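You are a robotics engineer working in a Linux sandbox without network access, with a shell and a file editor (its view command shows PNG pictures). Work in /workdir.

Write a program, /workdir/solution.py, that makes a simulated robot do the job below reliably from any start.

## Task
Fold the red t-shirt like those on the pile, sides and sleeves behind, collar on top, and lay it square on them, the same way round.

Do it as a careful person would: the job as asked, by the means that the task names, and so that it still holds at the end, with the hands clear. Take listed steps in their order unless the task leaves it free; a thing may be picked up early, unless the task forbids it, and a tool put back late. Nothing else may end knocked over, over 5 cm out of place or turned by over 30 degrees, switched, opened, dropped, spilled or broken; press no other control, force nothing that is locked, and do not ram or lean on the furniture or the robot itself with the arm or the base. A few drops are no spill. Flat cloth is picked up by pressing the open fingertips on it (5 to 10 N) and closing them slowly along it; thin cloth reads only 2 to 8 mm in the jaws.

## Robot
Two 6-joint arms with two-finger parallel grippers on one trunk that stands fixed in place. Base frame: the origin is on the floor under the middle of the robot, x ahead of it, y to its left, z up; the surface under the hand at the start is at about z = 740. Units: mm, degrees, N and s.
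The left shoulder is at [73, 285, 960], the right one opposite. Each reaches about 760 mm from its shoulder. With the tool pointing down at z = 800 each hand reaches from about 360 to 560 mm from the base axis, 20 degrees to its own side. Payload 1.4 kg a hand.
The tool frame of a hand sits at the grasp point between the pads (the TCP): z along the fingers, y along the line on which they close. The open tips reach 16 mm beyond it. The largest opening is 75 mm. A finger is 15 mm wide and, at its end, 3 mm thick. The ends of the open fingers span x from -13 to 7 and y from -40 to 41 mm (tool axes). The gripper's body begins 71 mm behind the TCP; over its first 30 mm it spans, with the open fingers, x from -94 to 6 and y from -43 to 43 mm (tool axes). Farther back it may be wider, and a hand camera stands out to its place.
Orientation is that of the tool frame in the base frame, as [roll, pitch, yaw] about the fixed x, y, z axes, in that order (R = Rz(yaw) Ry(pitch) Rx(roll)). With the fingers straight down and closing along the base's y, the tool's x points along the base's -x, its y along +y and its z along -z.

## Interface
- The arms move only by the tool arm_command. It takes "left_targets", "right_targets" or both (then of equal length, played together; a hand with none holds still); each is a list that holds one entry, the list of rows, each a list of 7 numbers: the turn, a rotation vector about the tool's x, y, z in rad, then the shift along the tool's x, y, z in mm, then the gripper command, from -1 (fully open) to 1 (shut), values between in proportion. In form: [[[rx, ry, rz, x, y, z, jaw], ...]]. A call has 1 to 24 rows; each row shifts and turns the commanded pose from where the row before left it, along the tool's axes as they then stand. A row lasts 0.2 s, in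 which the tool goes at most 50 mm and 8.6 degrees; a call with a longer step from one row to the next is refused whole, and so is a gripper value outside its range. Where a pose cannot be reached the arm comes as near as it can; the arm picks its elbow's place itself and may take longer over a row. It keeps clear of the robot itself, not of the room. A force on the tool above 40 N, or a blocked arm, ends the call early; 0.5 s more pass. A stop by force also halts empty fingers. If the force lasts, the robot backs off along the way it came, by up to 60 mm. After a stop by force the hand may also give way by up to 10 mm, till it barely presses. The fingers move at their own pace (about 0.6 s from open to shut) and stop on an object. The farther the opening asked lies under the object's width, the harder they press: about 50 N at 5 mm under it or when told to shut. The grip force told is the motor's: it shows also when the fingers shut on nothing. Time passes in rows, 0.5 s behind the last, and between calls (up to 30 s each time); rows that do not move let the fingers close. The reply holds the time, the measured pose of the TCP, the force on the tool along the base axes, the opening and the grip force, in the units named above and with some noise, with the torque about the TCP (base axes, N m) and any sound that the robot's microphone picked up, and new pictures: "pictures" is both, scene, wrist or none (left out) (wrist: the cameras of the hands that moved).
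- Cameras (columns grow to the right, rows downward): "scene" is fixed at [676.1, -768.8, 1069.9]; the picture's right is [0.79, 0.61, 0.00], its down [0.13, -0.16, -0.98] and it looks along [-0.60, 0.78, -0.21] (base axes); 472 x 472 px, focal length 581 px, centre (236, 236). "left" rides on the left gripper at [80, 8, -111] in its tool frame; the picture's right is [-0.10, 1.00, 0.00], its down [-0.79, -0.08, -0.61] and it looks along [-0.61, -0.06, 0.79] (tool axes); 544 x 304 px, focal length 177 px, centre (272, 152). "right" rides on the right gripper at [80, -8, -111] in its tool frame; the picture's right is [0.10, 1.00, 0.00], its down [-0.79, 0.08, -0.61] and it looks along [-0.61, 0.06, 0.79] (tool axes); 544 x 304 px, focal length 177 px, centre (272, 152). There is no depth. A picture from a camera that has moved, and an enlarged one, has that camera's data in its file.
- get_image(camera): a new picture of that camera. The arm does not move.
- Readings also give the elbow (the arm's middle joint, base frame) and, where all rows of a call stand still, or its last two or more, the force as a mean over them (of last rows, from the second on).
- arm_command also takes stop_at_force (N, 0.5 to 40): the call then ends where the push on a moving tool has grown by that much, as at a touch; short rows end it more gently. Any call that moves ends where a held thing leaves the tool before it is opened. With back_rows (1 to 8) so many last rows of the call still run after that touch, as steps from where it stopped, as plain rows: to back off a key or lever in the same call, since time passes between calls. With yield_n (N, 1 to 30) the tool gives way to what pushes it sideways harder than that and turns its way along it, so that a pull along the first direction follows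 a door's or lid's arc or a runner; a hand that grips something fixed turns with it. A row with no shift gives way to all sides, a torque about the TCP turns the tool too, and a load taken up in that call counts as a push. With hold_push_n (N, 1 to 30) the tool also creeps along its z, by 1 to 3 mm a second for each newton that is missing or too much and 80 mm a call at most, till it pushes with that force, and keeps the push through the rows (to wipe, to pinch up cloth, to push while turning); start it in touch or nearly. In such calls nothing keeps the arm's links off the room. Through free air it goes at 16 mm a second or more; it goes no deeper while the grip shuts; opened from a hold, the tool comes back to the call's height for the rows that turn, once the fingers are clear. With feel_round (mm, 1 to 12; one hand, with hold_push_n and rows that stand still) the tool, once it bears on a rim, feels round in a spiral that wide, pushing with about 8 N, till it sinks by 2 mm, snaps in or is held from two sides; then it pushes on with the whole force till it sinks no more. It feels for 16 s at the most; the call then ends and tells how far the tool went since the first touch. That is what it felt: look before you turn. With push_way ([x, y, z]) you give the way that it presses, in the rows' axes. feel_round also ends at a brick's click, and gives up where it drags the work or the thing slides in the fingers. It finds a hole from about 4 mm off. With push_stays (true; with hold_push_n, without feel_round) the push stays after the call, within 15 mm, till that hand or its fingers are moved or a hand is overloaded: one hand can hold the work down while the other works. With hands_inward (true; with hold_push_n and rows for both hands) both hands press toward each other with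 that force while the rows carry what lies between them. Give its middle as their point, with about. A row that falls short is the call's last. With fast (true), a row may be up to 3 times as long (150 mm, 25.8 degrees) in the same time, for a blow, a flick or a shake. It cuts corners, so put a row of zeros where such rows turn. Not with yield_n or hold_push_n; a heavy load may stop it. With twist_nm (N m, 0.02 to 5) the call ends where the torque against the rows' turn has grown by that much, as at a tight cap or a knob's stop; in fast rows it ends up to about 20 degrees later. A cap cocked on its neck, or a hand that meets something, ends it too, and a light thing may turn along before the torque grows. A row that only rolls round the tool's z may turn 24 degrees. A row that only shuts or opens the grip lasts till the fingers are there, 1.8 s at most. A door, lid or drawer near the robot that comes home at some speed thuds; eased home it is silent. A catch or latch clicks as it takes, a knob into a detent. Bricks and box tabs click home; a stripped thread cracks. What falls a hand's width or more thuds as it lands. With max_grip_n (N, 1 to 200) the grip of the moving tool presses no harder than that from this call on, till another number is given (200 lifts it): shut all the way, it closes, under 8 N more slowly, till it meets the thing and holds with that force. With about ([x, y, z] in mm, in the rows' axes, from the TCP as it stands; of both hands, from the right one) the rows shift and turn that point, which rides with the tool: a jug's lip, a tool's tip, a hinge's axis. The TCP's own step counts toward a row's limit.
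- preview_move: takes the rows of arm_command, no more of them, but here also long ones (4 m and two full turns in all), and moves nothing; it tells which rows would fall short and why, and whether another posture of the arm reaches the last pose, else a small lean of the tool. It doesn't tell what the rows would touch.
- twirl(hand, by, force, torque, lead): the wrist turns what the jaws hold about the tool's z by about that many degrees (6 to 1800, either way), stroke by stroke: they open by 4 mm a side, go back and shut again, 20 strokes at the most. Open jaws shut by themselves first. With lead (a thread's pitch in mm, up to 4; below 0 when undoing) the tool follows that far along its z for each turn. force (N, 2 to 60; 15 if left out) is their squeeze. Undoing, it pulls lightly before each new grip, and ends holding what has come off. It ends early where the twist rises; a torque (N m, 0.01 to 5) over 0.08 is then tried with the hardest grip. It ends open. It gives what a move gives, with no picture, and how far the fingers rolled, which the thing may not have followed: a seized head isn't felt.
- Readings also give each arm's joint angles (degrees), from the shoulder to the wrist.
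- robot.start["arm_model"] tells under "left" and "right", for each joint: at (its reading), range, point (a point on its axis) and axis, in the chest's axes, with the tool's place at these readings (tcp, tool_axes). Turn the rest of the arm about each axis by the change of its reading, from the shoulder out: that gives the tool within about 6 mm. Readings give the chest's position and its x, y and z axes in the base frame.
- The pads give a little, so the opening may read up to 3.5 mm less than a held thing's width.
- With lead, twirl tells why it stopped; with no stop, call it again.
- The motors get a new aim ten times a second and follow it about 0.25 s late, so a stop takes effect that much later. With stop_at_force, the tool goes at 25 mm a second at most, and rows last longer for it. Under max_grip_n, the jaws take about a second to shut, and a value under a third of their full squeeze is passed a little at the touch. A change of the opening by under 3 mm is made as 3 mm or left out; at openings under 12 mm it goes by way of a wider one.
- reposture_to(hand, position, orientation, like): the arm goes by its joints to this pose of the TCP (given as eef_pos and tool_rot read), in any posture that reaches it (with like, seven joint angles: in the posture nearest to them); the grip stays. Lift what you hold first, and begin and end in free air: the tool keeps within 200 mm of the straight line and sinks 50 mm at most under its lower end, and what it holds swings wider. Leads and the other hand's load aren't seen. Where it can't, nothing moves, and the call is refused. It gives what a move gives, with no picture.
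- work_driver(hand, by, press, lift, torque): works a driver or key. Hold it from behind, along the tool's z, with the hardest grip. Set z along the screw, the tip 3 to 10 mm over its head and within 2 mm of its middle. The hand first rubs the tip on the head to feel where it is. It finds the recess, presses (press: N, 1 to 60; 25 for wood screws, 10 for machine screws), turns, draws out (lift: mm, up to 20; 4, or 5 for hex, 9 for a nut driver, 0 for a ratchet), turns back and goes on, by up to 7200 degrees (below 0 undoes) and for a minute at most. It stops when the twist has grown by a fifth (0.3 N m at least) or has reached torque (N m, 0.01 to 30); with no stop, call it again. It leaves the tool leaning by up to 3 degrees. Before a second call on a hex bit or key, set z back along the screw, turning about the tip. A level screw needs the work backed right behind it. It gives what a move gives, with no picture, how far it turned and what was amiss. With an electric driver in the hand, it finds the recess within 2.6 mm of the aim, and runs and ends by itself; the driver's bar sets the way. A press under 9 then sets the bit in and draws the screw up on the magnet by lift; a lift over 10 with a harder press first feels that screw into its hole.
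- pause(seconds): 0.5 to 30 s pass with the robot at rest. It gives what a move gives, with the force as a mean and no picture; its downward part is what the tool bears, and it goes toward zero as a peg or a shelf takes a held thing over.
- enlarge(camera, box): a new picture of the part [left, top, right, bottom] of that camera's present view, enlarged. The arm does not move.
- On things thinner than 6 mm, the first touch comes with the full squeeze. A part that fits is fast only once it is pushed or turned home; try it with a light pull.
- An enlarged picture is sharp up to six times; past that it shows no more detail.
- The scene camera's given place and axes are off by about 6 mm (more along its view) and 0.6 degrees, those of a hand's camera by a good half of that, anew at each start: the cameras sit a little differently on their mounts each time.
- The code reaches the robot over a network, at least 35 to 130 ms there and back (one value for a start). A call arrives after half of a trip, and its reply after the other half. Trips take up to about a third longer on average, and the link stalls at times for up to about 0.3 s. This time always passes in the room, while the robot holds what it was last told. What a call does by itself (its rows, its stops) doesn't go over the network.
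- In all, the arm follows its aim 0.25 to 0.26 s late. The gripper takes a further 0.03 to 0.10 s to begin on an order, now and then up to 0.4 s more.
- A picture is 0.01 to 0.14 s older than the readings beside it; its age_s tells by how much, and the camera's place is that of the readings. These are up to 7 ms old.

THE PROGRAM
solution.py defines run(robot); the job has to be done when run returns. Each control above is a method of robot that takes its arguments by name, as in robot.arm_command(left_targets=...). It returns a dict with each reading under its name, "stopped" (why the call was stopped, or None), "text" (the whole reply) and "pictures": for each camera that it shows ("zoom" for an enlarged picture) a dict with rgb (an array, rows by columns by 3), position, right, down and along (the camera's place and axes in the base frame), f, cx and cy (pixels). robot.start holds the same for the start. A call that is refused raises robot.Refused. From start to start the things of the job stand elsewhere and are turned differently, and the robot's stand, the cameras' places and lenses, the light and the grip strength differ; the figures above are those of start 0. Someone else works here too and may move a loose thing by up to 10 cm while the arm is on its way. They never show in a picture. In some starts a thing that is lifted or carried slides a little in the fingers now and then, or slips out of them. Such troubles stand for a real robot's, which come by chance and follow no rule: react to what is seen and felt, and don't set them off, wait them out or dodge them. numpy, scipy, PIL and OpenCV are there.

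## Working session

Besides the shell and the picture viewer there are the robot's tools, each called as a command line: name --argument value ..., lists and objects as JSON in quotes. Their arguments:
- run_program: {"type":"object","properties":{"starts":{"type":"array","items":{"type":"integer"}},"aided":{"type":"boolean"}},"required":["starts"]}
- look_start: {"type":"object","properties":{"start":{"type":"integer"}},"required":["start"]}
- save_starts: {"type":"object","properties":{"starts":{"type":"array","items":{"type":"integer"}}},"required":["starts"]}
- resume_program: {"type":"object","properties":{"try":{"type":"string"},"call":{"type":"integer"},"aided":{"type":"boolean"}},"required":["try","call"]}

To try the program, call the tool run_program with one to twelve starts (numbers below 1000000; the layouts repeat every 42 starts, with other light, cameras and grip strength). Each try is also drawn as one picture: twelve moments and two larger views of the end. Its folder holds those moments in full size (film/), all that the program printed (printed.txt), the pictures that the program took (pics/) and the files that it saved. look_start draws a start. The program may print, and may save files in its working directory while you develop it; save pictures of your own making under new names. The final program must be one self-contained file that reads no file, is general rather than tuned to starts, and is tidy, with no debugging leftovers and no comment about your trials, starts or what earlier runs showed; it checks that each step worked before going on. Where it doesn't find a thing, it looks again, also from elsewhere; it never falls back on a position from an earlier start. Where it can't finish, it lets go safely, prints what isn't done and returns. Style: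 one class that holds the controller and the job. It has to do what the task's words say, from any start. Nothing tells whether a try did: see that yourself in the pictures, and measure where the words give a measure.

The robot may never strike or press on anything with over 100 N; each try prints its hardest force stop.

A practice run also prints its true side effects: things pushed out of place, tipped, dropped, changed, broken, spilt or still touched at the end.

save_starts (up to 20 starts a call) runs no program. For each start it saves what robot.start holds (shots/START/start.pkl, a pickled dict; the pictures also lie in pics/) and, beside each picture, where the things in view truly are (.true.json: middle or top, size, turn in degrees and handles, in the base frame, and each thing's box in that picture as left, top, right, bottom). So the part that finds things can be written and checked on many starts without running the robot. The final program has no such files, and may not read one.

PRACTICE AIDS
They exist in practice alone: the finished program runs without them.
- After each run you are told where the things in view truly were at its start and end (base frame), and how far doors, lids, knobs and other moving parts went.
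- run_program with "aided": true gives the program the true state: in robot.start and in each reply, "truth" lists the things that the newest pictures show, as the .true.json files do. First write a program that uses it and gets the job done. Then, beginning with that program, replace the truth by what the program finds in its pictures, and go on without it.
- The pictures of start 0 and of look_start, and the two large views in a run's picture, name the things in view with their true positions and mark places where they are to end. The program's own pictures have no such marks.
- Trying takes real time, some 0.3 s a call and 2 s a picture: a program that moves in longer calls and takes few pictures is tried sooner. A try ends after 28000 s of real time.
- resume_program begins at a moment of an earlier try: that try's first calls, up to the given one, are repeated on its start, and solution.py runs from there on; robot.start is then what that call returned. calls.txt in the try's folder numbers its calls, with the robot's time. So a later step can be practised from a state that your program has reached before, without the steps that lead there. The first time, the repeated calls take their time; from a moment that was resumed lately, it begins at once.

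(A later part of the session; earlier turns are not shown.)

```bash
cd /workdir; cat dev/core.py
```

```text
"""Fold the red t-shirt from the basket and lay it on the pile of folded ones."""
from collections import namedtuple

import cv2
import numpy as np
from scipy.ndimage import map_coordinates
from scipy.optimize import least_squares, minimize
from scipy.signal import find_peaks
from scipy.spatial.transform import Rotation, Slerp

UP = np.array([0.0, 0.0, 1.0])
SIDE = {"left": 1.0, "right": -1.0}

# The arm: links (mm), the bend built into the forearm and the joints' ranges (degrees).
UPPER_ARM, FOREARM, WRIST, HAND, BEND = 264.0, 252.3, 74.0, np.array([44.0, 0.0, 166.4]), 13.76
LOW = np.array([-148.0, -88, 2, -88, 2, -118])
HIGH = np.array([173.0, 118, 175, 88, 178, 118])
FINGER = 16.0
WIDEST = 75.0
REST = np.array([-15.0, 0, 105, 70, 90, 0])
# Postures that show the table in front of the robot from many sides.
SURVEY = {
    "left": [[-21, -6, 123, 79, 43, 99], [45, 22, 55, 74, 84, 107], [34, -3, 89, 51, 66, 86],
             [36, 6, 125, 2, 59, -91], [25, 39, 61, 72, 92, -32], [77, 11, 114, 76, 134, -100]],
    "right": [[-39, -3, 138, 67, 45, 101], [-30, -5, 136, 27, 41, 108], [20, 11, 123, 11, 53, 105],
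              [44, 37, 49, 71, 85, 99], [55, 34, 73, 79, 131, -2], [20, -23, 149, 10, 50, -102]],
}
# Spread of an arm's errors: joint zeros, camera shift, camera turn, shift of the whole arm.
ERROR_SPREAD = np.repeat([0.6, 2.5, 3.5, 0.35, 4.0], 3)

# The table and what stands on it. Charts of it have 1 mm pixels, columns along x, rows along y.
TABLE, PILE_TOP, RIM = 740.0, 779.0, 820.0
CHART_ORIGIN, CHART_SIZE = np.array([100.0, -1060.0]), (700, 1340)
BASKET_HALF = np.array([148.0, 113.0])

Place = namedtuple("Place", "middle angle")
ASIDE = Place(np.array([325.0, -840.0, RIM]), -65.0)
HANG = np.array([465.0, -200.0, 1380.0])
View = namedtuple("View", "rgb eye axes focal centre free")


class Setback(Exception):
    """A step did not work out."""


def vec(*values):
    return np.array(values, float)


def unit(v):
    return np.asarray(v, float) / max(np.linalg.norm(v), 1e-9)


def turn(axis, degrees):
    return Rotation.from_rotvec(unit(axis) * np.radians(degrees)).as_matrix()


def heading(degrees):
    a = np.radians(degrees)
    return np.stack([np.cos(a), np.sin(a), 0 * a], -1)


def angle_of(v):
    return np.degrees(np.arctan2(v[1], v[0]))


def level(point, z):
    return vec(point[0], point[1], z)


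def tool(yaw, lean):
    """Tool axes with the fingers down, leaning toward the heading yaw and closing across it."""
    return turn(UP, yaw) @ turn([0, 1, 0], 180 - lean)


def foot(hand):
    return vec(60, 300 * SIDE[hand], 960)


def bearing(hand, point):
    return angle_of(point - foot(hand))


def forward(hand, q):
    """Place and axes of the tool for one set of joint angles or for an array of sets."""
    q, s = np.asarray(q, float), -SIDE[hand]
    out, pitch = heading(s * q[..., 0]), q[..., 1:4].sum(-1)
    place = foot(hand) + 20 * out
    for length, slope in ((UPPER_ARM, q[..., 1]), (FOREARM, q[..., 1] + q[..., 2] - BEND), (WRIST, pitch)):
        slope = np.radians(slope)[..., None]
        place = place + length * (out * np.sin(slope) + UP * np.cos(slope))
    arm = Rotation.from_euler("ZY", np.stack([s * q[..., 0], pitch], -1), degrees=True)
    wrist = Rotation.from_euler("XZ", np.stack([s * (q[..., 4] - 90), s * q[..., 5]], -1), degrees=True)
    axes = (arm * wrist).as_matrix()
    return place + axes @ HAND, axes


def inverse(hand, place, axes):
    """Joint angles for a tool pose; out of reach, the arm is stretched toward it."""
    s, w = -SIDE[hand], place - axes @ HAND - foot(hand)
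    yaw = angle_of(w)
    out = heading(yaw)
    pitch = (np.degrees(np.arctan2(axes[:, 2] @ out, axes[2, 2])) + 60) % 360 - 60
    m = tool(yaw, 180 - pitch).T @ axes
    u, v = w @ out - 20 - WRIST * np.sin(np.radians(pitch)), w[2] - WRIST * np.cos(np.radians(pitch))
    elbow = np.arccos(np.clip((u * u + v * v - UPPER_ARM ** 2 - FOREARM ** 2) / (2 * UPPER_ARM * FOREARM), -1, 1))
    lift = np.degrees(np.arctan2(u, v) - np.arctan2(FOREARM * np.sin(elbow), UPPER_ARM + FOREARM * np.cos(elbow)))
    elbow = np.degrees(elbow) + BEND
    return vec(s * yaw, lift, elbow, pitch - lift - elbow, 90 + s * np.degrees(np.arctan2(-m[1, 2], m[2, 2])),
               s * np.degrees(np.arctan2(-m[0, 1], m[0, 0])))


def slack(q):
    """Degrees left to the nearest joint limit or to a stretched elbow."""
    return min((q - LOW).min(), (HIGH - q).min(), q[2] - BEND - 12)


def drift(hand, error):
    """Shift of an arm with these errors; its readings agree with the room in front of its foot."""
    q = vec(20, 15, 115, 50, 90, 20)
    return error[12:] + forward(hand, q)[0] - forward(hand, q + error[:6])[0]


def corrected(view, hand, q, error):
    """The view with the camera where it truly is on an arm with these errors."""
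    (p0, a0), (p1, a1) = forward(hand, q), forward(hand, q + error[:6])
    mount = Rotation.from_rotvec(np.radians(error[9:12])).as_matrix()
    return view._replace(eye=p1 + drift(hand, error) + a1 @ (a0.T @ (view.eye - p0) + error[6:9]),
                         axes=view.axes @ a0 @ mount.T @ a1.T)


def project(view, points):
    d = (points - view.eye) @ view.axes.T
    return view.centre + view.focal * d[..., :2] / np.maximum(d[..., 2:], 1e-3)


def rays(view, pixels):
    d = (np.asarray(pixels, float) - view.centre) / view.focal
    return np.concatenate([d, np.ones_like(d[..., :1])], -1) @ view.axes


def finger_clearance(u, v, opening=0.0):
    """How far a direction (in pixels from a hand camera's centre) lies clear of the gripper."""
    return np.minimum(70 - v, np.maximum(-34 - v, 0.85 * (abs(u) - 0.65 * (v + 34 + opening))))


def chart(view, z):
    """The picture spread out on the level z, and where it shows that level."""
    x, y = np.meshgrid(*(o + np.arange(n, dtype=np.float32) for o, n in zip(CHART_ORIGIN, CHART_SIZE)))
    uv = project(view, np.stack([x, y, np.full_like(x, z)], -1)).astype(np.float32) - 0.5
    uv = np.clip(uv, -9, 9999)
    return cv2.remap(view.rgb, uv, None, cv2.INTER_LINEAR), cv2.remap(view.free, uv, None, cv2.INTER_NEAREST) > 0


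def redness(rgb):
    r, g, b = np.moveaxis(rgb.astype(np.float32), -1, 0)
    return (r - g - 2 * np.maximum(g - b, 0)) / (r + g + 20)


def is_red(rgb):
    return redness(rgb) > 0.16


def outlines(mask, least):
    """Outlines of the patches of a mask that cover at least so many pixels, the largest first."""
    found = cv2.findContours(mask.astype(np.uint8), cv2.RETR_EXTERNAL, cv2.CHAIN_APPROX_NONE)[0]
    return sorted((c[:, 0] for c in found if cv2.contourArea(c) >= least), key=cv2.contourArea, reverse=True)


def filled(outline, shape):
    return cv2.drawContours(np.zeros(shape[:2], np.uint8), [outline], 0, 1, -1) > 0


def disc(size):
    return cv2.getStructuringElement(cv2.MORPH_ELLIPSE, (size, size))


def closed(mask, size):
    return cv2.morphologyEx(mask.astype(np.uint8), cv2.MORPH_CLOSE, disc(size)) > 0


def middle_of(mask):
    return np.argwhere(mask).mean(0)[::-1] + CHART_ORIGIN


def whiteness(rgb, patch):
    """How white the largest light spot inside a red patch is, from 0 to 1."""
    white = np.clip(1 - redness(rgb) / 0.3, 0, 1) * cv2.erode(patch.astype(np.uint8), disc(7))
    spots = outlines(white > 0.5, 0)
    return white * cv2.dilate(filled(spots[0], rgb.shape).astype(np.uint8), disc(15)) if spots else 0 * white


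def printed_patch(rgb):
    """The convex red patch of a chart that bears the most print, and that print."""
    patches = [filled(cv2.convexHull(o), rgb.shape) for o in outlines(is_red(rgb), 15000)]
    prints = [whiteness(rgb, patch) for patch in patches]
    best = max(zip(patches, prints), key=lambda pair: (pair[1] > 0.5).sum(), default=None)
    return best if best and (best[1] > 0.5).sum() > 2000 else None


def match_print(pattern, white):
    """The affine map that lays the pattern on the print in a chart, or None."""
    warp = np.float32(np.c_[np.eye(2), middle_of(white > 0.5) - CHART_ORIGIN - (len(pattern) - 1) / 2])
    try:
        for blur in (4, 2):
            score, warp = cv2.findTransformECC(cv2.GaussianBlur(pattern, (0, 0), blur),
                                               cv2.GaussianBlur(white, (0, 0), blur), warp, cv2.MOTION_AFFINE)
    except cv2.error:
        return None
    return warp if score > 0.88 else None


def fit_rim(views, near):
    """Place of the basket whose rim, a thin light line, is best seen around a point, or None."""
    total, count = 0.0, 1e-3
    for view in views:
        rgb, seen = chart(view, RIM)
        light = cv2.GaussianBlur(rgb.min(2).astype(np.float32), (0, 0), 1.2)
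        light = np.log(np.maximum(light, 0.5 * np.percentile(light[seen], 80)))
        ridge = cv2.morphologyEx(light, cv2.MORPH_TOPHAT, np.ones((13, 13), np.uint8))
        total, count = total + np.minimum(ridge, 0.15) * (seen & ~is_red(rgb)), count + seen
    ridge = np.float32(total / count)
    along = np.linspace(-0.85, 0.85, 12)
    rim = np.concatenate([np.c_[along, s + 0 * along][:, ::k] for s in (-1, 1) for k in (-1, 1)]) * BASKET_HALF

    def support(image, poses):
        u, v = heading(poses[:, 2:])[..., :2], heading(poses[:, 2:] + 90)[..., :2]
        points = poses[:, None, :2] + rim[:, :1] * u + rim[:, 1:] * v - CHART_ORIGIN
        values = map_coordinates(image, [points[..., 1], points[..., 0]], order=1)
        return np.sqrt(values.reshape(len(poses), 4, -1).mean(2) + 1e-3).mean(1) ** 2

    steps = np.arange(-120, 121, 5.0)
    poses = np.stack(np.meshgrid(near.middle[0] + steps, near.middle[1] + steps, near.angle + np.arange(-45, 46, 3)), -1).reshape(-1, 3)
    best = poses[np.argmax(support(cv2.GaussianBlur(ridge, (0, 0), 3), poses))]
    fit = minimize(lambda x: -support(ridge, x[None])[0], best, method="Nelder-Mead",
                   options={"initial_simplex": best + np.r_[np.zeros((1, 3)), np.diag([3, 3, 1.5])]})
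    return Place(level(fit.x, RIM), fit.x[2]) if -fit.fun > 0.05 else None


def low_tip(view, axis, across):
    """Ray to the leftmost of the lowest tips of cloth that hangs along the plumb line through axis."""
    found = outlines(is_red(view.rgb) & (view.free > 0), 300)
    if not found:
        return None
    normal, ray = np.cross(across, UP), rays(view, found[0] + 0.5)
    points = view.eye + ray * ((axis - view.eye) @ normal / (ray @ normal))[:, None]
    first = np.argmax(points[:, 2])
    points, ray = np.roll(points, -first, 0), np.roll(ray, -first, 0)
    tips = [i for i in find_peaks(-points[:, 2], prominence=12)[0] if points[i, 2] < points[:, 2].min() + 60]
    return unit(ray[max(tips, key=lambda i: points[i] @ across)]) if tips else None


def crossing(eyes, directions):
    """The point nearest to all rays, and the most by which one misses it."""
    across = [np.eye(3) - np.outer(d, d) for d in directions]
    point = np.linalg.lstsq(sum(across), sum(a @ e for a, e in zip(across, eyes)), rcond=None)[0]
    return point, max(np.linalg.norm(a @ (point - e)) for a, e in zip(across, eyes))


def area(middle, half_x, half_y, z):
    return np.array([vec(middle[0] + i * half_x, middle[1] + j * half_y, z) for i in (-1, 0, 1) for j in (-1, 0, 1)])


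class ShirtFolder:
    """Drives both arms in the room's true frame and does the job with them."""

    def __init__(self, robot):
        self.robot = robot
        self.state = dict(robot.start)
        self.error = {hand: np.zeros(15) for hand in SIDE}
        self.jaw = {hand: min(self.state[hand + "_opening"], WIDEST) for hand in SIDE}
        self.mount = {}
        for hand in SIDE:
            picture, (place, axes) = robot.start["pictures"][hand], self.read_pose(hand)
            self.mount[hand] = (axes.T @ (picture["position"] - place),
                                np.array([picture[k] for k in ("right", "down", "along")]) @ axes)

    # ---- Moving ----

    def call(self, name, **arguments):
        reply = getattr(self.robot, name)(**arguments)
        self.state.update(reply)
        return reply

    def read_pose(self, hand):
        axes = Rotation.from_euler("xyz", self.state[hand + "_tool_rot"], degrees=True).as_matrix()
        return vec(*self.state[hand + "_eef_pos"]), axes

    def joints(self, hand):
        return inverse(hand, *self.read_pose(hand))

    def pose(self, hand, q=None):
        """True place and axes of the fingertips, now or at these joint readings."""
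        place, axes = forward(hand, (self.joints(hand) if q is None else q) + self.error[hand][:6])
        return place + drift(hand, self.error[hand]) + FINGER * axes[..., 2], axes

    def solve(self, hand, tip, axes):
        """Joint readings that put the fingertips there, leaning the tool as far as the reach asks."""
        tip, hinge = tip - drift(hand, self.error[hand]), heading(bearing(hand, tip) - 90)
        tried = []
        for lean in sorted(range(-60, 91), key=abs):
            leant = turn(hinge, lean) @ axes
            tried.append(inverse(hand, tip - FINGER * leant[:, 2], leant) - self.error[hand][:6])
            if slack(tried[-1]) >= 3:
                return tried[-1]
        raise Setback(f"the {hand} hand cannot reach {tip.round()}")

    def send(self, rows, **options):
        for i in range(0, max(map(len, rows.values())), 24):
            reply = self.call("arm_command", **{h + "_targets": [r[i:i + 24]] for h, r in rows.items()}, **options)
            if reply["stopped"]:
                raise Setback(reply["stopped"].split(";")[0])

    def follow(self, tracks, step=44.0, gently=False):
        """Go through finely spaced joint readings, the hands in time with each other."""
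        poses = {hand: forward(hand, track) for hand, track in tracks.items()}
        poses = {hand: (p, Rotation.from_matrix(a)) for hand, (p, a) in poses.items()}
        cost = np.max([np.maximum(np.linalg.norm(np.diff(p, axis=0), axis=1) / step,
                                  np.degrees((r[:-1].inv() * r[1:]).magnitude()) / 8) for p, r in poses.values()], 0)
        clock = np.r_[0, np.cumsum(cost + 1e-6)]
        share = np.linspace(0, 1, int(np.ceil(clock[-1] * (1.6 if gently else 1))) + 1)
        ticks = clock[-1] * ((1 - np.cos(np.pi * share)) / 2 if gently else share)
        rows = {}
        for hand, (p, r) in poses.items():
            p, r = np.array([np.interp(ticks, clock, c) for c in p.T]).T, Slerp(clock, r)(ticks)
            rows[hand] = np.c_[(r[:-1].inv() * r[1:]).as_rotvec(), r[:-1].inv().apply(np.diff(p, axis=0)),
                               np.full(len(ticks) - 1, 1 - 2 * self.jaw[hand] / WIDEST)].tolist()
        self.send(rows)

    def swing(self, postures, **pace):
        """Go to joint readings by turning the joints evenly."""
        self.follow({hand: np.linspace(self.joints(hand), q, 40) for hand, q in postures.items()}, **pace)

    def travel(self, ways, step=44.0, gently=False):
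        """Take the fingertips along straight lines through poses, as many for each hand."""
        tracks = {}
        for hand, way in ways.items():
            tracks[hand] = [self.joints(hand)]
            for (p0, a0), (p1, a1) in zip([self.pose(hand)] + way, way):
                spin = Rotation.from_matrix(a0.T @ a1).as_rotvec()
                for t in np.linspace(0, 1, 13)[1:]:
                    axes = a0 @ Rotation.from_rotvec(t * spin).as_matrix()
                    tracks[hand].append(self.solve(hand, p0 + t * (p1 - p0), axes))
        self.follow(tracks, step, gently)

    def settle(self, goals, within=3.5):
        """Take up what the soft joints have left short of these poses."""
        for _ in range(2):
            short = {h: [g] for h, g in goals.items() if np.linalg.norm(self.pose(h)[0] - g[0]) > within}
            if short:
                self.travel(short)

    def jaws(self, openings, rows=1, **options):
        """Bring the jaws to these openings over so many rows while the tools stand still."""
        steps = {hand: np.linspace(self.jaw[hand], opening, rows + 1)[1:] for hand, opening in openings.items()}
        self.jaw.update(openings)
        self.send({h: [[0.0] * 6 + [1 - 2 * float(o) / WIDEST] for o in s] for h, s in steps.items()}, **options)

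    def holds(self, hand):
        return self.jaw[hand] == 0 and self.state[hand + "_opening"] > 0.8

    # ---- Seeing ----

    def snap(self, hand, points=None):
        """A view from a hand's camera, enlarged to the points if any are given."""
        picture = self.call("get_image", camera=hand)["pictures"][hand]
        view = self.as_view(hand, picture)
        if points is not None:
            uv = project(view, points)
            box = np.r_[np.maximum(uv.min(0) - 12, 0), np.minimum(uv.max(0) + 12, view.rgb.shape[1::-1])]
            view = self.as_view(hand, self.call("enlarge", camera=hand, box=[int(b) for b in box])["pictures"]["zoom"])
        return view

    def as_view(self, hand, picture):
        view = View(picture["rgb"], vec(*picture["position"]), np.array([picture[k] for k in ("right", "down", "along")]),
                    picture["f"], vec(picture["cx"], picture["cy"]), None)
        pixels = np.stack(np.meshgrid(*map(np.arange, view.rgb.shape[1::-1])), -1)
        d = rays(view, pixels) @ self.read_pose(hand)[1] @ self.mount[hand][1].T
        free = finger_clearance(*np.moveaxis(177 * d[..., :2] / d[..., 2:], -1, 0), self.jaw[hand]) > 0
        return corrected(view._replace(free=free.astype(np.uint8)), hand, self.joints(hand), self.error[hand])

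    def viewpoint(self, hand, points, lowest=930.0):
        """Joint readings from which the camera sees level points large, squarely and clear of the fingers."""
        offset, camera = self.mount[hand]
        low, high = np.maximum(LOW + 6, [-95, -35, 35, -90, 35, -120]), np.minimum(HIGH - 6, [75, 120, 180, 90, 145, 120])

        def merit(q):
            tip, axes = self.pose(hand, q)
            eye = tip + axes @ (offset - FINGER * UP)
            d = points - eye[:, None]
            seen = d @ axes @ camera.T
            u, v = np.moveaxis(177 * seen[..., :2] / np.maximum(seen[..., 2:], 1), -1, 0)
            margin = np.minimum(np.minimum(250 - abs(u), v + 150), finger_clearance(u, v)).min(1)
            distance = np.linalg.norm(d, axis=2)
            facing = np.maximum(-d[..., 2] / distance, 1e-6)
            return ((np.log(facing / distance ** 2) + 2 * facing).mean(1) + 0.1 * np.minimum(margin - 6, 0)
                    - 0.05 * np.maximum(lowest - np.minimum(tip[:, 2], eye[:, 2] - 20), 0)
                    - 0.05 * np.maximum(160 - np.minimum(tip[:, 0], eye[:, 0]), 0) - 0.002 * abs(q - REST).max(1))

        random = np.random.default_rng(0)
        q = random.uniform(low, high, (4000, 6))
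        for spread in (15, 10, 6, 4, 2, 1):
            q = q[np.argsort(-merit(q))[:30]]
            q = np.clip(np.r_[q, np.repeat(q, 30, 0) + random.normal(0, spread, (900, 6))], low, high)
        return q[np.argmax(merit(q))]

    def look(self, hand, points):
        self.jaw[hand] = 0.0
        self.swing({hand: self.viewpoint(hand, points)})
        return self.snap(hand, points)

    def rest(self, *hands):
        self.swing({hand: REST for hand in hands})

    def calibrate(self):
        """Find both arms' errors from the print on the pile as it shows from many postures."""
        self.error = {hand: np.zeros(15) for hand in SIDE}
        self.jaw = {hand: 0.0 for hand in SIDE}
        self.rest(*SIDE)
        shots = []
        for hand in SIDE:
            for posture in SURVEY[hand]:
                self.swing({hand: posture})
                view = self.snap(hand)
                found = printed_patch(chart(view, PILE_TOP)[0])
                if found:
                    shots.append((hand, self.joints(hand), view, found[1]))
            self.rest(hand)
        return self.fit_errors(shots)

    def fit_errors(self, shots):
        marks = 40.0 * np.array([(0, 0), (1, 0), (-1, 0), (0, 1), (0, -1)])
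        seen = []
        for *_, white in sorted(shots, key=lambda shot: -shot[2].axes[2, 2] ** 2)[:4]:
            pattern = cv2.getRectSubPix(white, (161, 161), tuple(middle_of(white > 0.5) - CHART_ORIGIN))
            warps = [(shot, match_print(pattern, shot[3])) for shot in shots]
            seen = max(seen, [(hand, q, view, np.c_[marks + 80, np.ones(5)] @ warp.T + CHART_ORIGIN)
                              for (hand, q, view, _), warp in warps if warp is not None], key=len)
            if len(seen) == len(shots):
                break
        if min(sum(shot[0] == hand for shot in seen) for hand in SIDE) < 4:
            return None

        def misfit(x):
            points = x[30:33] + np.c_[marks @ (np.eye(2) + x[33:].reshape(2, 2)), np.zeros(5)]
            error = dict(zip(SIDE, x[:30].reshape(2, 15)))
            pixels = [project(corrected(view, hand, q, error[hand]), points)
                      - project(view, np.c_[spots, np.full(5, PILE_TOP)]) for hand, q, view, spots in seen]
            return np.r_[np.ravel(pixels) / 0.7, x[:30] / np.tile(ERROR_SPREAD, 2), (x[32] - PILE_TOP) / 3]

        fit = least_squares(misfit, np.r_[np.zeros(30), seen[0][3][0], PILE_TOP, np.zeros(4)], x_scale="jac")
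        self.fit = fit
        if np.std(fit.fun[:-31]) > 1.5:
            return None
        self.error = dict(zip(SIDE, fit.x[:30].reshape(2, 15)))
        return fit.x[30:33]

    # ---- The pile and the basket ----

    def find_pile(self, near):
        """Place of the pile's top; its angle points to the collar."""
        for half in (150, 230):
            found = printed_patch(chart(self.look("left", area(near, half, half, PILE_TOP)), PILE_TOP)[0])
            if found:
                middle, size, angle = cv2.minAreaRect(outlines(found[0], 0)[0])
                if abs(min(size) - 190) < 25 and abs(max(size) - 235) < 25:
                    return Place(level(middle + CHART_ORIGIN, PILE_TOP), (angle + 45) % 90 - 45)
                near = middle_of(found[0])
        raise Setback("the pile is not to be seen")

    def find_basket(self, near):
        views = []
        for shift in (0, -90, 90):
            views.append(self.look("right", area(near.middle + vec(0, shift, 0), 150, 130, RIM - 30)))
            views[-1] = self.snap("right")
            basket = fit_rim(views, near)
            if basket:
                return basket
        raise Setback("the basket is not to be seen")

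    def slide_basket(self, basket, goal):
        """Take the basket by its left wall and slide it round the right arm's foot to the goal."""
        def grip_at(place):
            return level(place.middle + BASKET_HALF[1] * heading(place.angle + 90), RIM - 28), tool(place.angle, 30)

        base = level(foot("right"), RIM)
        ends = np.array([(np.linalg.norm(p.middle - base), bearing("right", p.middle), p.angle) for p in (basket, goal)])
        way = [grip_at(Place(base + r * heading(a), angle)) for r, a, angle in np.linspace(*ends, 7)[1:]]
        tip, axes = grip_at(basket)
        self.jaw["right"] = 44.0
        self.swing({"right": self.solve("right", tip + 120 * UP, axes)})
        self.travel({"right": [(tip + 45 * UP, axes)]})
        self.settle({"right": (tip + 45 * UP, axes)})
        self.travel({"right": [(tip, axes)]}, 25)
        self.jaws({"right": 0.0})
        if self.holds("right"):
            self.travel({"right": way})
        self.jaws({"right": 30.0})
        tip, axes = self.pose("right")
        self.travel({"right": [(tip + 50 * UP, axes), (tip - 50 * axes[:, 2] + 100 * UP, axes)]})

    # ---- Handling cloth ----

    def pinch(self, spots, opening=36.0, push=7.0, hover=70.0):
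        """Press the open fingertips on cloth at these poses and shut them; tells whether all hold some."""
        self.jaw.update({hand: opening for hand in spots})
        above = {hand: (tip + hover * UP, axes) for hand, (tip, axes) in spots.items()}
        self.swing({hand: self.solve(hand, *pose) for hand, pose in above.items()})
        near = {hand: (tip - 14 * axes[:, 2], axes) for hand, (tip, axes) in spots.items()}
        self.travel({hand: [pose] for hand, pose in near.items()})
        self.settle(near)
        self.shut_on(list(spots), push)
        self.travel({hand: [(self.pose(hand)[0] + 28 * UP, self.pose(hand)[1])] for hand in spots})
        return all(self.holds(hand) for hand in spots)

    def shut_on(self, hands, push):
        self.jaws({hand: 0.0 for hand in hands}, 4, hold_push_n=push)

    def upright(self, hand, tip, lean=0.0):
        """The reachable pose at tip whose tool leans nearest to so much away from the arm's foot."""
        return tip, self.pose(hand, self.solve(hand, tip, tool(bearing(hand, tip), lean)))[1]

    def hang_from_basket(self, basket):
        """Pinch the end of the heap that points to the arm and hold the shirt up by it."""
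        view = self.look("right", area(basket.middle - 50 * heading(basket.angle), 90, 90, TABLE + 10))
        along = heading(basket.angle)
        heaps = [o + CHART_ORIGIN for o in outlines(is_red(chart(view, TABLE + 8)[0]), 4000)]
        heaps = [o for o in heaps if np.linalg.norm(o.mean(0) - basket.middle[:2]) < 200]
        if not heaps:
            raise Setback("no shirt shows in the basket")
        end = level(heaps[0][np.argmin(heaps[0] @ along[:2])], TABLE + 6)
        spot = self.check_point(end, 2) + 17 * along - 8 * heading(basket.angle + 90)
        axes = self.pose("right", self.solve("right", spot + 10 * UP, tool(basket.angle, 0)))[1]
        return self.pinch({"right": (spot, axes)}, 45.0, hover=130)

    def check_point(self, point, corner):
        return point

    def hold_up(self):
        """Lift the shirt clear of the basket and bring it to hang in front of the left arm."""
        tip, axes = self.pose("right")
        base, toward = level(foot("right"), 0), bearing("right", tip)
        way = [self.upright("right", base + r * heading(toward + a) + z * UP, lean)
               for r, a, z, lean in ((550, 8, 1200, 65), (500, 18, 1350, 90))]
        self.travel({"right": [(level(tip, 940), axes)] + way})
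        self.swing({"right": self.solve("right", HANG, tool(15, 90))}, gently=True)

    def watch_post(self):
        toward = bearing("left", HANG)
        self.jaw["left"] = WIDEST
        self.swing({"left": self.solve("left", level(HANG, 1030) - 175 * heading(toward), tool(toward, 65))})

    def catch_low_tip(self):
        """Take a low tip of the hanging shirt with the left hand."""
        axis = self.pose("right")[0]
        across = heading(bearing("left", axis) + 90)
        first = self.snap("left")
        ray = low_tip(first, axis, across)
        if ray is None:
            return False
        tip = first.eye + ray * ((axis - first.eye) @ np.cross(across, UP)) / (ray @ np.cross(across, UP))
        axes = tool(bearing("left", tip), 90)
        self.travel({"left": [(tip - 115 * axes[:, 2], axes)]})
        second = self.snap("left")
        other = low_tip(second, axis, across)
        if other is not None:
            point, miss = crossing([first.eye, second.eye], [ray, other])
            if miss < 10 and np.linalg.norm(point - tip) < 110:
                tip = point
        tip = self.check_point(tip, 3)
        axes = tool(bearing("left", tip), 90)
        self.jaw["left"] = 60.0
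        self.travel({"left": [(tip - 30 * axes[:, 2] - 20 * UP, axes), (tip + 18 * axes[:, 2] + 14 * UP, axes)]})
        self.jaws({"left": 0.0})
        return self.holds("left")

    def carry(self, stations, step=44.0, gently=False):
        """Move both hands, side by side, through stations: (middle, heading, span, lean)."""
        self.travel({hand: [self.upright(hand, middle + SIDE[hand] * span / 2 * heading(angle + 90), lean)
                            for middle, angle, span, lean in stations] for hand in SIDE}, step, gently)

    def let_go(self, shifts, opening=32.0):
        """Open the jaws and draw them up and away from the cloth."""
        self.jaws({hand: opening for hand in shifts})
        poses = {hand: self.pose(hand) for hand in shifts}
        self.travel({hand: [(tip + shifts[hand] + 12 * UP, axes), (tip + 1.5 * shifts[hand] + 75 * UP, axes)]
                     for hand, (tip, axes) in poses.items()}, 25)
```

```bash
cd /workdir; cat dev/lab.py; cat solution.py; cat dev/dry.py; cat /tmp/f.py
```

```text
"""logging, pictures and truth around the core class"""
import os,pickle,time,contextlib,traceback
from core import *
np.set_printoptions(precision=1,suppress=True,linewidth=220)
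class Lab(ShirtFolder):
    def __init__(s,robot):
        super().__init__(robot); s.n=0; s.np=0; s.tag='cal'; s.t0=time.time(); s.trace=open('trace.txt','w'); s.off=np.zeros(3); s.things={}
        s.no=int(os.getcwd().split('start')[-1].split('_')[0]); s.dry=os.getcwd().startswith('/tmp'); s.note_truth()
    def note_truth(s):
        for t in s.state.get('truth',[]):
            k={'red t-shirt':'shirt','shirt basket':'basket'}.get(t['name'],'pile' if t['centre'][2]>760 else 'low'); s.things[k]=t
    def call(s,name,**a):
        r=super().call(name,**a); s.n+=1; s.note_truth(); st=s.state; T=s.things.get('shirt',{})
        print(s.n,name[:3],s.tag,'%.1f %.0f'%(st['time'],time.time()-s.t0),*[x for h in SIDE for x in(h[0].upper(),s.pose(h)[0].round().astype(int).tolist(),st[h+'_contact_force'],st[h+'_opening'],st[h+'_grip_force'])],'|',T.get('own_corners'),T.get('neck'),T.get('lies_open'),r.get('stopped') or '',file=s.trace,flush=True)
        if r.get('stopped'): print('  stopped',s.tag,r['stopped'][:110])
        return r
    def snap(s,hand,points=None):
        v=super().snap(hand,points); s.np+=1
        if not s.dry:
            n=f'{s.np:02d}_{s.tag}'; cv2.imwrite(n+'.png',v.rgb[...,::-1])
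            pickle.dump(dict(view=v._asdict(),things=dict(s.things),off=s.off,hand=hand,pose={h:s.pose(h) for h in SIDE},q=s.joints(hand),error=s.error,jaw=dict(s.jaw)),open(n+'.pkl','wb'))
        return v
    def scene(s,points):
        if s.dry: return
        p=s.robot.start['pictures']['scene']; v=View(p['rgb'],vec(*p['position']),np.array([p[k] for k in('right','down','along')]),p['f'],vec(p['cx'],p['cy']),None)
        uv=project(v,points); box=np.r_[np.clip(uv.min(0)-10,0,440),np.clip(uv.max(0)+10,30,472)]
        z=s.call('enlarge',camera='scene',box=[int(b) for b in box])['pictures']['zoom']; s.np+=1; cv2.imwrite(f'{s.np:02d}_{s.tag}_scene.png',z['rgb'][...,::-1])
    def say(s,*a): print('%.0f'%s.state['time'],s.tag,*a,flush=True)
    def corners(s): T=s.things['shirt']; return np.array(T['own_corners']+[T['neck']])+s.off
    def align(s,mark):
        P=s.things['pile']; s.off=level(mark-(np.array(P['centre'])-52*heading(P['yaw']+90)),0); s.say('off',s.off,'rms %.2f'%s.fit.fun[:-31].std(),len(s.fit.fun[:-31])//10,s.error['left'][:9],s.error['right'][:9])
    def check_point(s,p,i):
        if 'shirt' not in s.things: return p
        c=s.corners()[i]; s.say('corner',i,'error',p-c)
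        return p if np.linalg.norm(p-c)<28 else c
    def shut_on(s,hands,push):
        s.say('before',*[s.pose(h)[0] for h in hands]); was=dict(s.jaw)
        try: super().shut_on(hands,push)
        except s.robot.Refused as e:
            s.say('refused',e); s.jaw.update(was)
            for h in hands: super().shut_on([h],push)
        s.say('pinch',*[x for h in hands for x in(s.pose(h)[0],s.state[h+'_contact_force'][2],s.state[h+'_opening'],s.state[h+'_grip_force'])])
def quiet(cls):
    def run(robot):
        with open('log.txt','w',buffering=1) as o, contextlib.redirect_stdout(o):
            try: cls(robot).job()
            except Exception: traceback.print_exc(file=o)
    return run
import sys; sys.path.insert(0,'/workdir/dev')
from lab import *
class Exp(Lab):
    def top(s,tag):
        s.tag=tag; s.look('right',area((420,s.yc+15),215,215,TABLE)); T=s.things['shirt']; s.say('open',T['lies_open'],s.corners().round().astype(int).tolist())
    def reach_x(s,y,z):
        x=700
        while True:
            try: s.upright('left',vec(x,y,z),80); return x
            except Setback: x-=5
    def lay(s,span,hang,x0,x1,y0):
        ang=np.degrees(np.arctan2(y0-s.yc,x0-x1)); P=lambda f,z: vec(x0+f*(x1-x0),y0+f*(s.yc-y0),TABLE+z)
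        s.say('lay',x0,x1,y0,ang)
        s.carry([(P(0,hang+60),ang,span,80),(P(0,hang-10),ang,span,70),(P(.47,hang*.45),ang,span,45),(P(.87,38),ang,span,20),(P(1,20),ang,span,15)])
        s.let_go({h:vec(-8,0,0) for h in SIDE})
    def lay_away(s,span,hang,end,ang,drop):
        run=(end[0]-195)/heading(ang)[0]; P=lambda f,z: level(end-(1-f)*run*heading(ang),TABLE+z)
        s.carry([(P(0,hang+45),ang,span,45)],gently=True); s.say('ready',s.pose('left')[0],s.pose('right')[0],s.corners().round().astype(int).tolist()); s.snap('left'); s.snap('right')
        s.carry([(P(.07,hang-10),ang,span,45),(P(.55,hang*.5),ang,span,35),(P(.88,drop+25),ang,span,25),(P(1,drop),ang,span,20)],38)
        s.say('laid',s.pose('left')[0]-P(1,drop)-span/2*heading(ang+90),s.pose('right')[0]-P(1,drop)+span/2*heading(ang+90))
        s.jaws({h:44. for h in SIDE}); s.travel({h:[(s.pose(h)[0]+12*SIDE[h]*heading(ang+90)+35*UP,s.pose(h)[1])] for h in SIDE}); s.travel({h:[s.upright(h,s.pose(h)[0]+vec(-30,0,70),30)] for h in SIDE})
    def fold(s,g,m,R0,R1,op,tag,z=3):
        s.tag=tag; g=level(g,TABLE+z); m=level(m,TABLE+z); R0=s.pose('right',s.solve('right',g+10*UP,R0))[1]
        ok=s.pinch({'right':(g,R0)},op,hover=60); d=np.linalg.norm(m-g)/2
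        Rs=Slerp([0,1],Rotation.from_matrix([R0,R1@R0]))
        ws=[(g+(m-g)*(1-np.cos(np.pi*t))/2+UP*(d*0.75*np.sin(np.pi*t)+14*t),Rs(t).as_matrix()) for t in (.25,.5,.75,1)]
        s.travel({'right':ws},35); s.say('placed',s.pose('right')[0]-m); s.snap('left',area((420,s.yc),215,215,TABLE)); s.let_go({'right':8*unit(m-g)},28); s.snap('left',area((420,s.yc),215,215,TABLE))
    def both(s,G,yaw,op,push=7.):
        spots={h:(G[h],s.pose(h,s.solve(h,G[h]+10*UP,tool(bearing(h,G[h]) if yaw[h] is None else yaw[h],0)))[1]) for h in SIDE}
        return s.pinch(spots,op,push)
    def catch(s,i):
        for n in range(4):
            s.call('pause',seconds=0.6); s.snap('left'); c=s.corners(); s.say((c-s.pose('right')[0]).round().astype(int).tolist())
            if n and np.linalg.norm(c[i]-was)<5: break
            was=c[i]
        tip=c[i]; radial=angle_of(s.pose('right')[0]-tip); b=bearing('left',tip); axes=tool(b+np.clip((radial-b+180)%360-180,-15,15),90)
        s.travel({'left':[(tip-105*axes[:,2]-10*UP,axes)]}); s.snap('left'); tip=s.corners()[i]; s.jaw['left']=56.
        s.travel({'left':[(tip-30*axes[:,2]-20*UP,axes),(tip+20*axes[:,2]+16*UP,axes)]}); s.snap('left'); s.say('tip',(s.corners()[i]-s.pose('left')[0])@axes)
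        s.jaws({'left':0.}); s.say('caught',s.state['left_opening']); return s.holds('left')
    def job(s):
        k=s.no%12; path='HHHHHHHDDDSS'[k]
        mark=s.calibrate(); s.align(mark)
        s.tag='pile'; pile=s.find_pile(mark+vec(50,0,0)); P=s.things['pile']; s.say(pile.middle-P['centre']-s.off,pile.angle-P['yaw']-90); s.rest('left')
        s.tag='basket'; home=s.find_basket(Place(vec(420,-310,RIM),0)); B=s.things['basket']; s.say(home.middle-B['centre']-s.off,(home.angle-B['yaw']+90)%180-90)
        s.slide_basket(home,ASIDE)
        s.tag='aside'; basket=s.find_basket(ASIDE); B=s.things['basket']; s.say(B['centre'],B['yaw'],basket.middle-B['centre']-s.off,(basket.angle-B['yaw']+90)%180-90)
        s.tag='heap'; s.watch_post()
        for i in range(2):
            if s.hang_from_basket(basket): break
            s.let_go({'right':vec(0,0,40)})
        s.hold_up(); s.tag='hang'
        for i in range(2):
            if s.catch(0 if path=='D' else 3): break
            s.watch_post()
        else: return
        span=np.linalg.norm(s.pose('left')[0]-s.pose('right')[0])+8; s.say('span',span)
        s.yc=yc=max(pile.middle[1]-345,-400); s.tag='lay1'
        s.carry([(vec(420,yc+60,1200),0,span,75)]); s.snap('left'); s.snap('right')
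        watch=s.solve('left',vec(400,0,1000),tool(-70,20))
        def park(tag): s.jaw['left']=0; s.swing({'left':watch}); s.top(tag)
        if path=='S': s.lay(span,290,560,275,yc+10)
        elif path=='H': s.lay_away(span,290,vec(535,yc,0),0,50)
        else: s.lay_away(span,275,vec(585,-150,0)-span/2*heading(77),-13,60)
        park('first'); C=s.corners(); s.tag='regrip'
        if path=='H':
            v=unit(level(C[0]-C[1],0)); u=np.cross(v,UP)
            G={'left':level(C[0]-9*v+12*u,TABLE+3),'right':level(C[1]+9*v+12*u,TABLE+3)}
            if min(G[h][0] for h in SIDE)<208 or np.linalg.norm(G['left']-level(foot('left'),TABLE))>650: return
            s.both(G,{'left':-80,'right':-80} if k%2 else {'left':-50,'right':-30},34)
            span=np.linalg.norm(s.pose('left')[0]-s.pose('right')[0])+4; mid=(G['left']+G['right'])/2; s.tag='lay2'
            for ang in range(4,30):
                end=vec(218,yc-8,0)+412*heading(ang)
                if np.linalg.norm((end+span/2*heading(ang+90)-foot('left'))[:2])<708: break
            s.say('axis',ang,end); s.carry([(level(mid+vec(40,0,0),TABLE+200),0,span,25),(level(mid+vec(60,0,0),TABLE+450),0,span,45)])
            s.lay_away(span,412,end,ang,58)
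        else:
            v=unit(level(C[3]-C[2],0)); u=np.cross(v,UP); t=122 if path=='D' else (100,165)[k%2]
            if path=='D': u=-u*np.sign(u@(C[4]-C[0]))*-1
            inset=np.interp(t,[56,137,222],[0,33,110])+10
            G={h:level(C[4]+SIDE[h]*t*v+(6-inset)*u,TABLE+(5 if t==100 else 3)) for h in SIDE}; s.say(G)
            if min(G[h][0] for h in SIDE)<208 or np.linalg.norm(G['left']-level(foot('left'),TABLE))>670: return
            s.both(G,{'left':None,'right':-60},34); span=np.linalg.norm(s.pose('left')[0]-s.pose('right')[0])+4; mid=(G['left']+G['right'])/2; hang=425-inset; s.tag='lay2'
            s.carry([(level(mid+vec(30,0,0),TABLE+170),0,span,25),(vec(450,yc+30,TABLE+hang+70),0,span,70)]); s.snap('left'); s.snap('right'); s.say(s.corners().round().astype(int).tolist())
            y0=yc+45; x0=min(s.reach_x(y0+span/2,TABLE+hang+60),660)-12
            s.lay(span,hang,x0,max(x0-hang-15,218),y0)
        park('flat'); s.scene(area((420,yc),215,215,TABLE))
        if s.things['shirt']['lies_open']<0.66: return
        C=s.corners(); hm=level((C[0]+C[1])/2,0); N=level(C[4],0); u=unit(hm-N); v=np.cross(UP,u); ua=angle_of(u); L=(hm-N)@u; s.say('length',L,'axis',ua); O=N-6*u
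        HW=86 if k%2 else 80; roll=30 if k%4<2 else 0
        for sg,ih,isl in ((1,0,3),(-1,1,2)):
            def sleeve():
                c=s.corners()[isl]; g=c+16*u-sg*18*v; m=O+130*u+sg*(2*HW-200)*v
                if sg*(c-O)@v>165: s.fold(g,m,tool(ua,0),turn(u,-sg*roll),40,f'sleeve{isl}')
                else: g=O+70*u+sg*135*v; s.fold(g,g+sg*2*(HW-135)*v,tool(ua,0),turn(u,-sg*roll),34,f'shoulder{isl}')
            def hem():
                c=s.corners()[ih]; g=c-25*u-sg*8*v; m=g+sg*(2*HW-140-sg*(g-O)@v)*v
                s.fold(g,m,tool(ua,0),turn(u,-sg*roll),34,f'hem{ih}')
            for f in ((sleeve,hem) if k%3 else (hem,sleeve)): f()
            s.top(f'side{ih}')
        s.scene(area((420,yc),215,150,TABLE))
        N=level(s.corners()[4],0); w=HW-18; half=k in (0,1,3,4,7,10); pu=heading(pile.angle); A=pile.angle
        if half:
            g=hm-14*u; s.fold(g,N+20*u,tool(ua+(0 if k%2 else -90),0),np.eye(3),56 if k%2 else 34,'hemup',5); s.top('half'); s.scene(area((320,yc),130,130,TABLE))
        G={h:level(N+18*u+SIDE[h]*w*v,TABLE+9) for h in SIDE}
        for h in SIDE: G[h]=G[h]+u*max(0,214-G[h][0])
        s.tag='lift'
        s.pinch({'left':(G['left'],s.upright('left',G['left']+10*UP,25)[1]),'right':(G['right'],tool(ua,0))},36)
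        span=np.linalg.norm(s.pose('left')[0]-s.pose('right')[0]); mid=(G['left']+G['right'])/2; inset=(mid-N)@u+6; hang=(hm-level(mid,0))@u-8
        at=lambda a,z,lean: (pile.middle+a*pu+z*UP,A,span,lean); end=114-inset
        if half:
            hang=(L-20)/2+20-inset; end-=6
            s.carry([(mid+50*u+130*UP,ua,span,32),(mid+90*u+(hang+90)*UP,ua,span,40),at(end-hang-5,hang+45,35)],gently=True); s.tag='over'; s.snap('left'); s.snap('right'); s.scene(area(pile.middle,150,150,900)); s.say(s.corners().round().astype(int).tolist())
            s.carry([at(end-hang,hang-8,32),at(end-hang*.45,hang*.55,32),at(end-20,45,32),at(end,24,32)],30)
        else:
            flap=hang-(end+106)-20
            s.carry([(mid+70*u+170*UP,ua,span,32),(mid+190*u+(hang+70)*UP,ua,span,60),at(-106+flap,hang+50,60)],gently=True); s.tag='over'; s.snap('left'); s.snap('right'); s.scene(area(pile.middle,150,150,900)); s.say(s.corners().round().astype(int).tolist())
            s.carry([at(-106+flap,hang-5,60),at(-125,hang-flap-5,40),at(-80,hang-flap-45,35),at(end-25,45,32),at(end,24,32)],35)
        s.say('set',s.pose('left')[0],s.pose('right')[0])
        s.let_go({h:8*pu for h in SIDE},30); s.tag='end'; s.rest('right'); s.look('left',area(pile.middle,160,150,790)); s.scene(area(pile.middle,150,150,790)); s.say(s.things['shirt'],s.things['pile'])
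run=quiet(Exp)
"""kinematic dry run of solution.Exp: checks rows, reach and clearances"""
import sys,os,json,pickle; sys.path[:0]=['/workdir/dev','/workdir']
import solution,core
from core import *
def spheres(p,R):
    L=[(0,0,0,10),(0,0,-35,25),(-15,20,-86,24),(-15,-20,-86,24),(-72,20,-86,24),(-72,-20,-86,24),(80,0,-111,22),(-44,0,-140,40)]
    L=np.array(L,float); return p+L[:,:3]@R.T,L[:,3]
class Fake:
    class Refused(Exception): pass
    def __init__(s,n):
        s.start=pickle.load(open(f'/workdir/shots/{n%42}/start.pkl','rb')); T={}
        for c in ['left','right']:
            for t in json.load(open(f'/workdir/shots/{n%42}/pics/000_{c}.true.json'))['things']: T[(t['name'],tuple(t['centre']))]=t
        s.start['truth']=list(T.values()); s.st=dict(s.start); s.job=None
    def P(s,h): return np.array(s.st[h+'_eef_pos'],float),Rotation.from_euler('xyz',s.st[h+'_tool_rot'],degrees=True).as_matrix()
    def arm_command(s,left_targets=None,right_targets=None,**kw):
        T={h:t[0] for h,t in(('left',left_targets),('right',right_targets)) if t}; n=len(next(iter(T.values()))); assert n<=24 and all(len(t)==n for t in T.values())
        P={h:s.P(h) for h in SIDE}; bad={}
        def flag(k,v):
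            if v<0: bad[k]=min(bad.get(k,0),round(v))
        pile=s.job.things['pile']
        for i in range(n):
            for h,t in T.items():
                r=np.array(t[i]); assert np.linalg.norm(r[3:6])<=50 and np.degrees(np.linalg.norm(r[:3]))<=8.6 and abs(r[6])<=1,r
                p,R=P[h]; P[h]=p,R=(p+R@r[3:6],R@Rotation.from_rotvec(r[:3]).as_matrix()); flag(h+' limit',slack(inverse(h,p,R))+.5)
                c,rad=spheres(p,R); flag(h+' table',min((c[:,2]-rad-740)[c[:,0]>180],default=1)); flag(h+' body',min((c[:,0]-rad-95)[(abs(c[:,1])<400)&(c[:,2]<960)&(c[:,2]>760)],default=1))
                d=(c-pile['centre'])@turn(UP,pile['yaw']); flag(h+' pile',(np.linalg.norm(np.maximum(np.c_[abs(d[:,:2])-[95,115],c[:,2]-782],0),axis=1)-rad).min())
            (a,ra),(b,rb)=spheres(*P['left']),spheres(*P['right']); flag('hands',(np.linalg.norm(a[:,None]-b,axis=2)-ra[:,None]-rb).min()-8)
        if bad: print('FAKE',s.job.tag,bad)
        for h,t in T.items():
            p,R=P[h]
            if kw.get('hold_push_n'): p=p+12*R[:,2]
            s.st[h+'_eef_pos']=p.round(1).tolist(); s.st[h+'_tool_rot']=Rotation.from_matrix(R).as_euler('xyz',degrees=True).round(3).tolist(); s.st[h+'_opening']=max(4,(1-t[-1][6])*37.5)
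        s.st['time']+=0.2*n+0.6; return dict(s.st,stopped=None)
    def pause(s,seconds): s.st['time']+=seconds; return dict(s.st,stopped=None)
import sys; sys.path.insert(0,'/workdir/dev')
from dry import *
class D(solution.Exp):
    def snap(s,h,points=None):
        T=s.things['shirt']; y=getattr(s,'yc',0)
        k=s.no%12
        if s.tag=='hang': T['own_corners']=[[450,-240,975],[500,-230,1130],[465,-200,1370],[500,-155,975]]
        if s.tag=='first':
            if k>=10: T['own_corners']=[[540,y+150,742],[540,y-150,742],[270,y-215,742],[270,y+215,742]]; T['neck']=[375,y,746]
            elif k<7: T['own_corners']=[[235,y+150,742],[235,y-150,742],[535,y-215,742],[535,y+215,742]]; T['neck']=[430,y,746]
            else: T['own_corners']=[[585,-150,742],[350,-330,742],[483,-595,742],[280,-220,742]]; T['neck']=[290,-455,746]
        if s.tag=='flat':
            u,v=heading(10),heading(100); N=vec(222,y-8,744); T['own_corners']=[list(N+a*u+b*v) for a,b in((415,150),(415,-150),(105,-220),(105,220))]; T['neck']=list(N); T['lies_open']=.9
        return None
    def fit_errors(s,x): return np.array(s.things['pile']['centre'])-[52,0,0]
    def calibrate(s):
        s.jaw={h:0. for h in SIDE}; s.rest(*SIDE)
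        for h in SIDE:
            for q in SURVEY[h]: s.swing({h:q})
            s.rest(h)
        return s.fit_errors(0)
    def align(s,m): pass
    def find_pile(s,n): s.look('left',area(n,150,150,780)); P=s.things['pile']; return Place(level(P['centre'],PILE_TOP),P['yaw']+90)
    def find_basket(s,n):
        s.look('right',area(n.middle,150,130,790)); B=s.things['basket']; return ASIDE if n is ASIDE else Place(level(B['centre'],RIM),(B['yaw']+90)%180-90)
    def hang_from_basket(s,b):
        s.look("right", area(b.middle - 50 * heading(b.angle), 90, 90, TABLE + 10))
        p=level(b.middle-72*heading(b.angle)-61*heading(b.angle+90),746); return s.pinch({'right':(p,s.pose("right", s.solve("right", p + 10 * UP, tool(b.angle, 0)))[1])},45,hover=130)
    def catch_low_tip(s):
        t=vec(500,-155,975); a=tool(bearing('left',t),90); s.travel({'left':[(t-115*a[:,2],a)]}); s.travel({'left':[(t+18*a[:,2]+14*UP,a)]}); s.jaws({'left':0}); return True
import traceback
for n in map(int,sys.argv[1:]):
    os.makedirs(f'/tmp/fk/start{n}',exist_ok=True); os.chdir(f'/tmp/fk/start{n}'); f=Fake(n); j=f.job=D(f); print('=====',n,j.things['pile']['centre'])
    try: j.job()
    except Exception: print('Error',j.tag,traceback.format_exc()[-420:])
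    print('===== t',f.st['time'])
```

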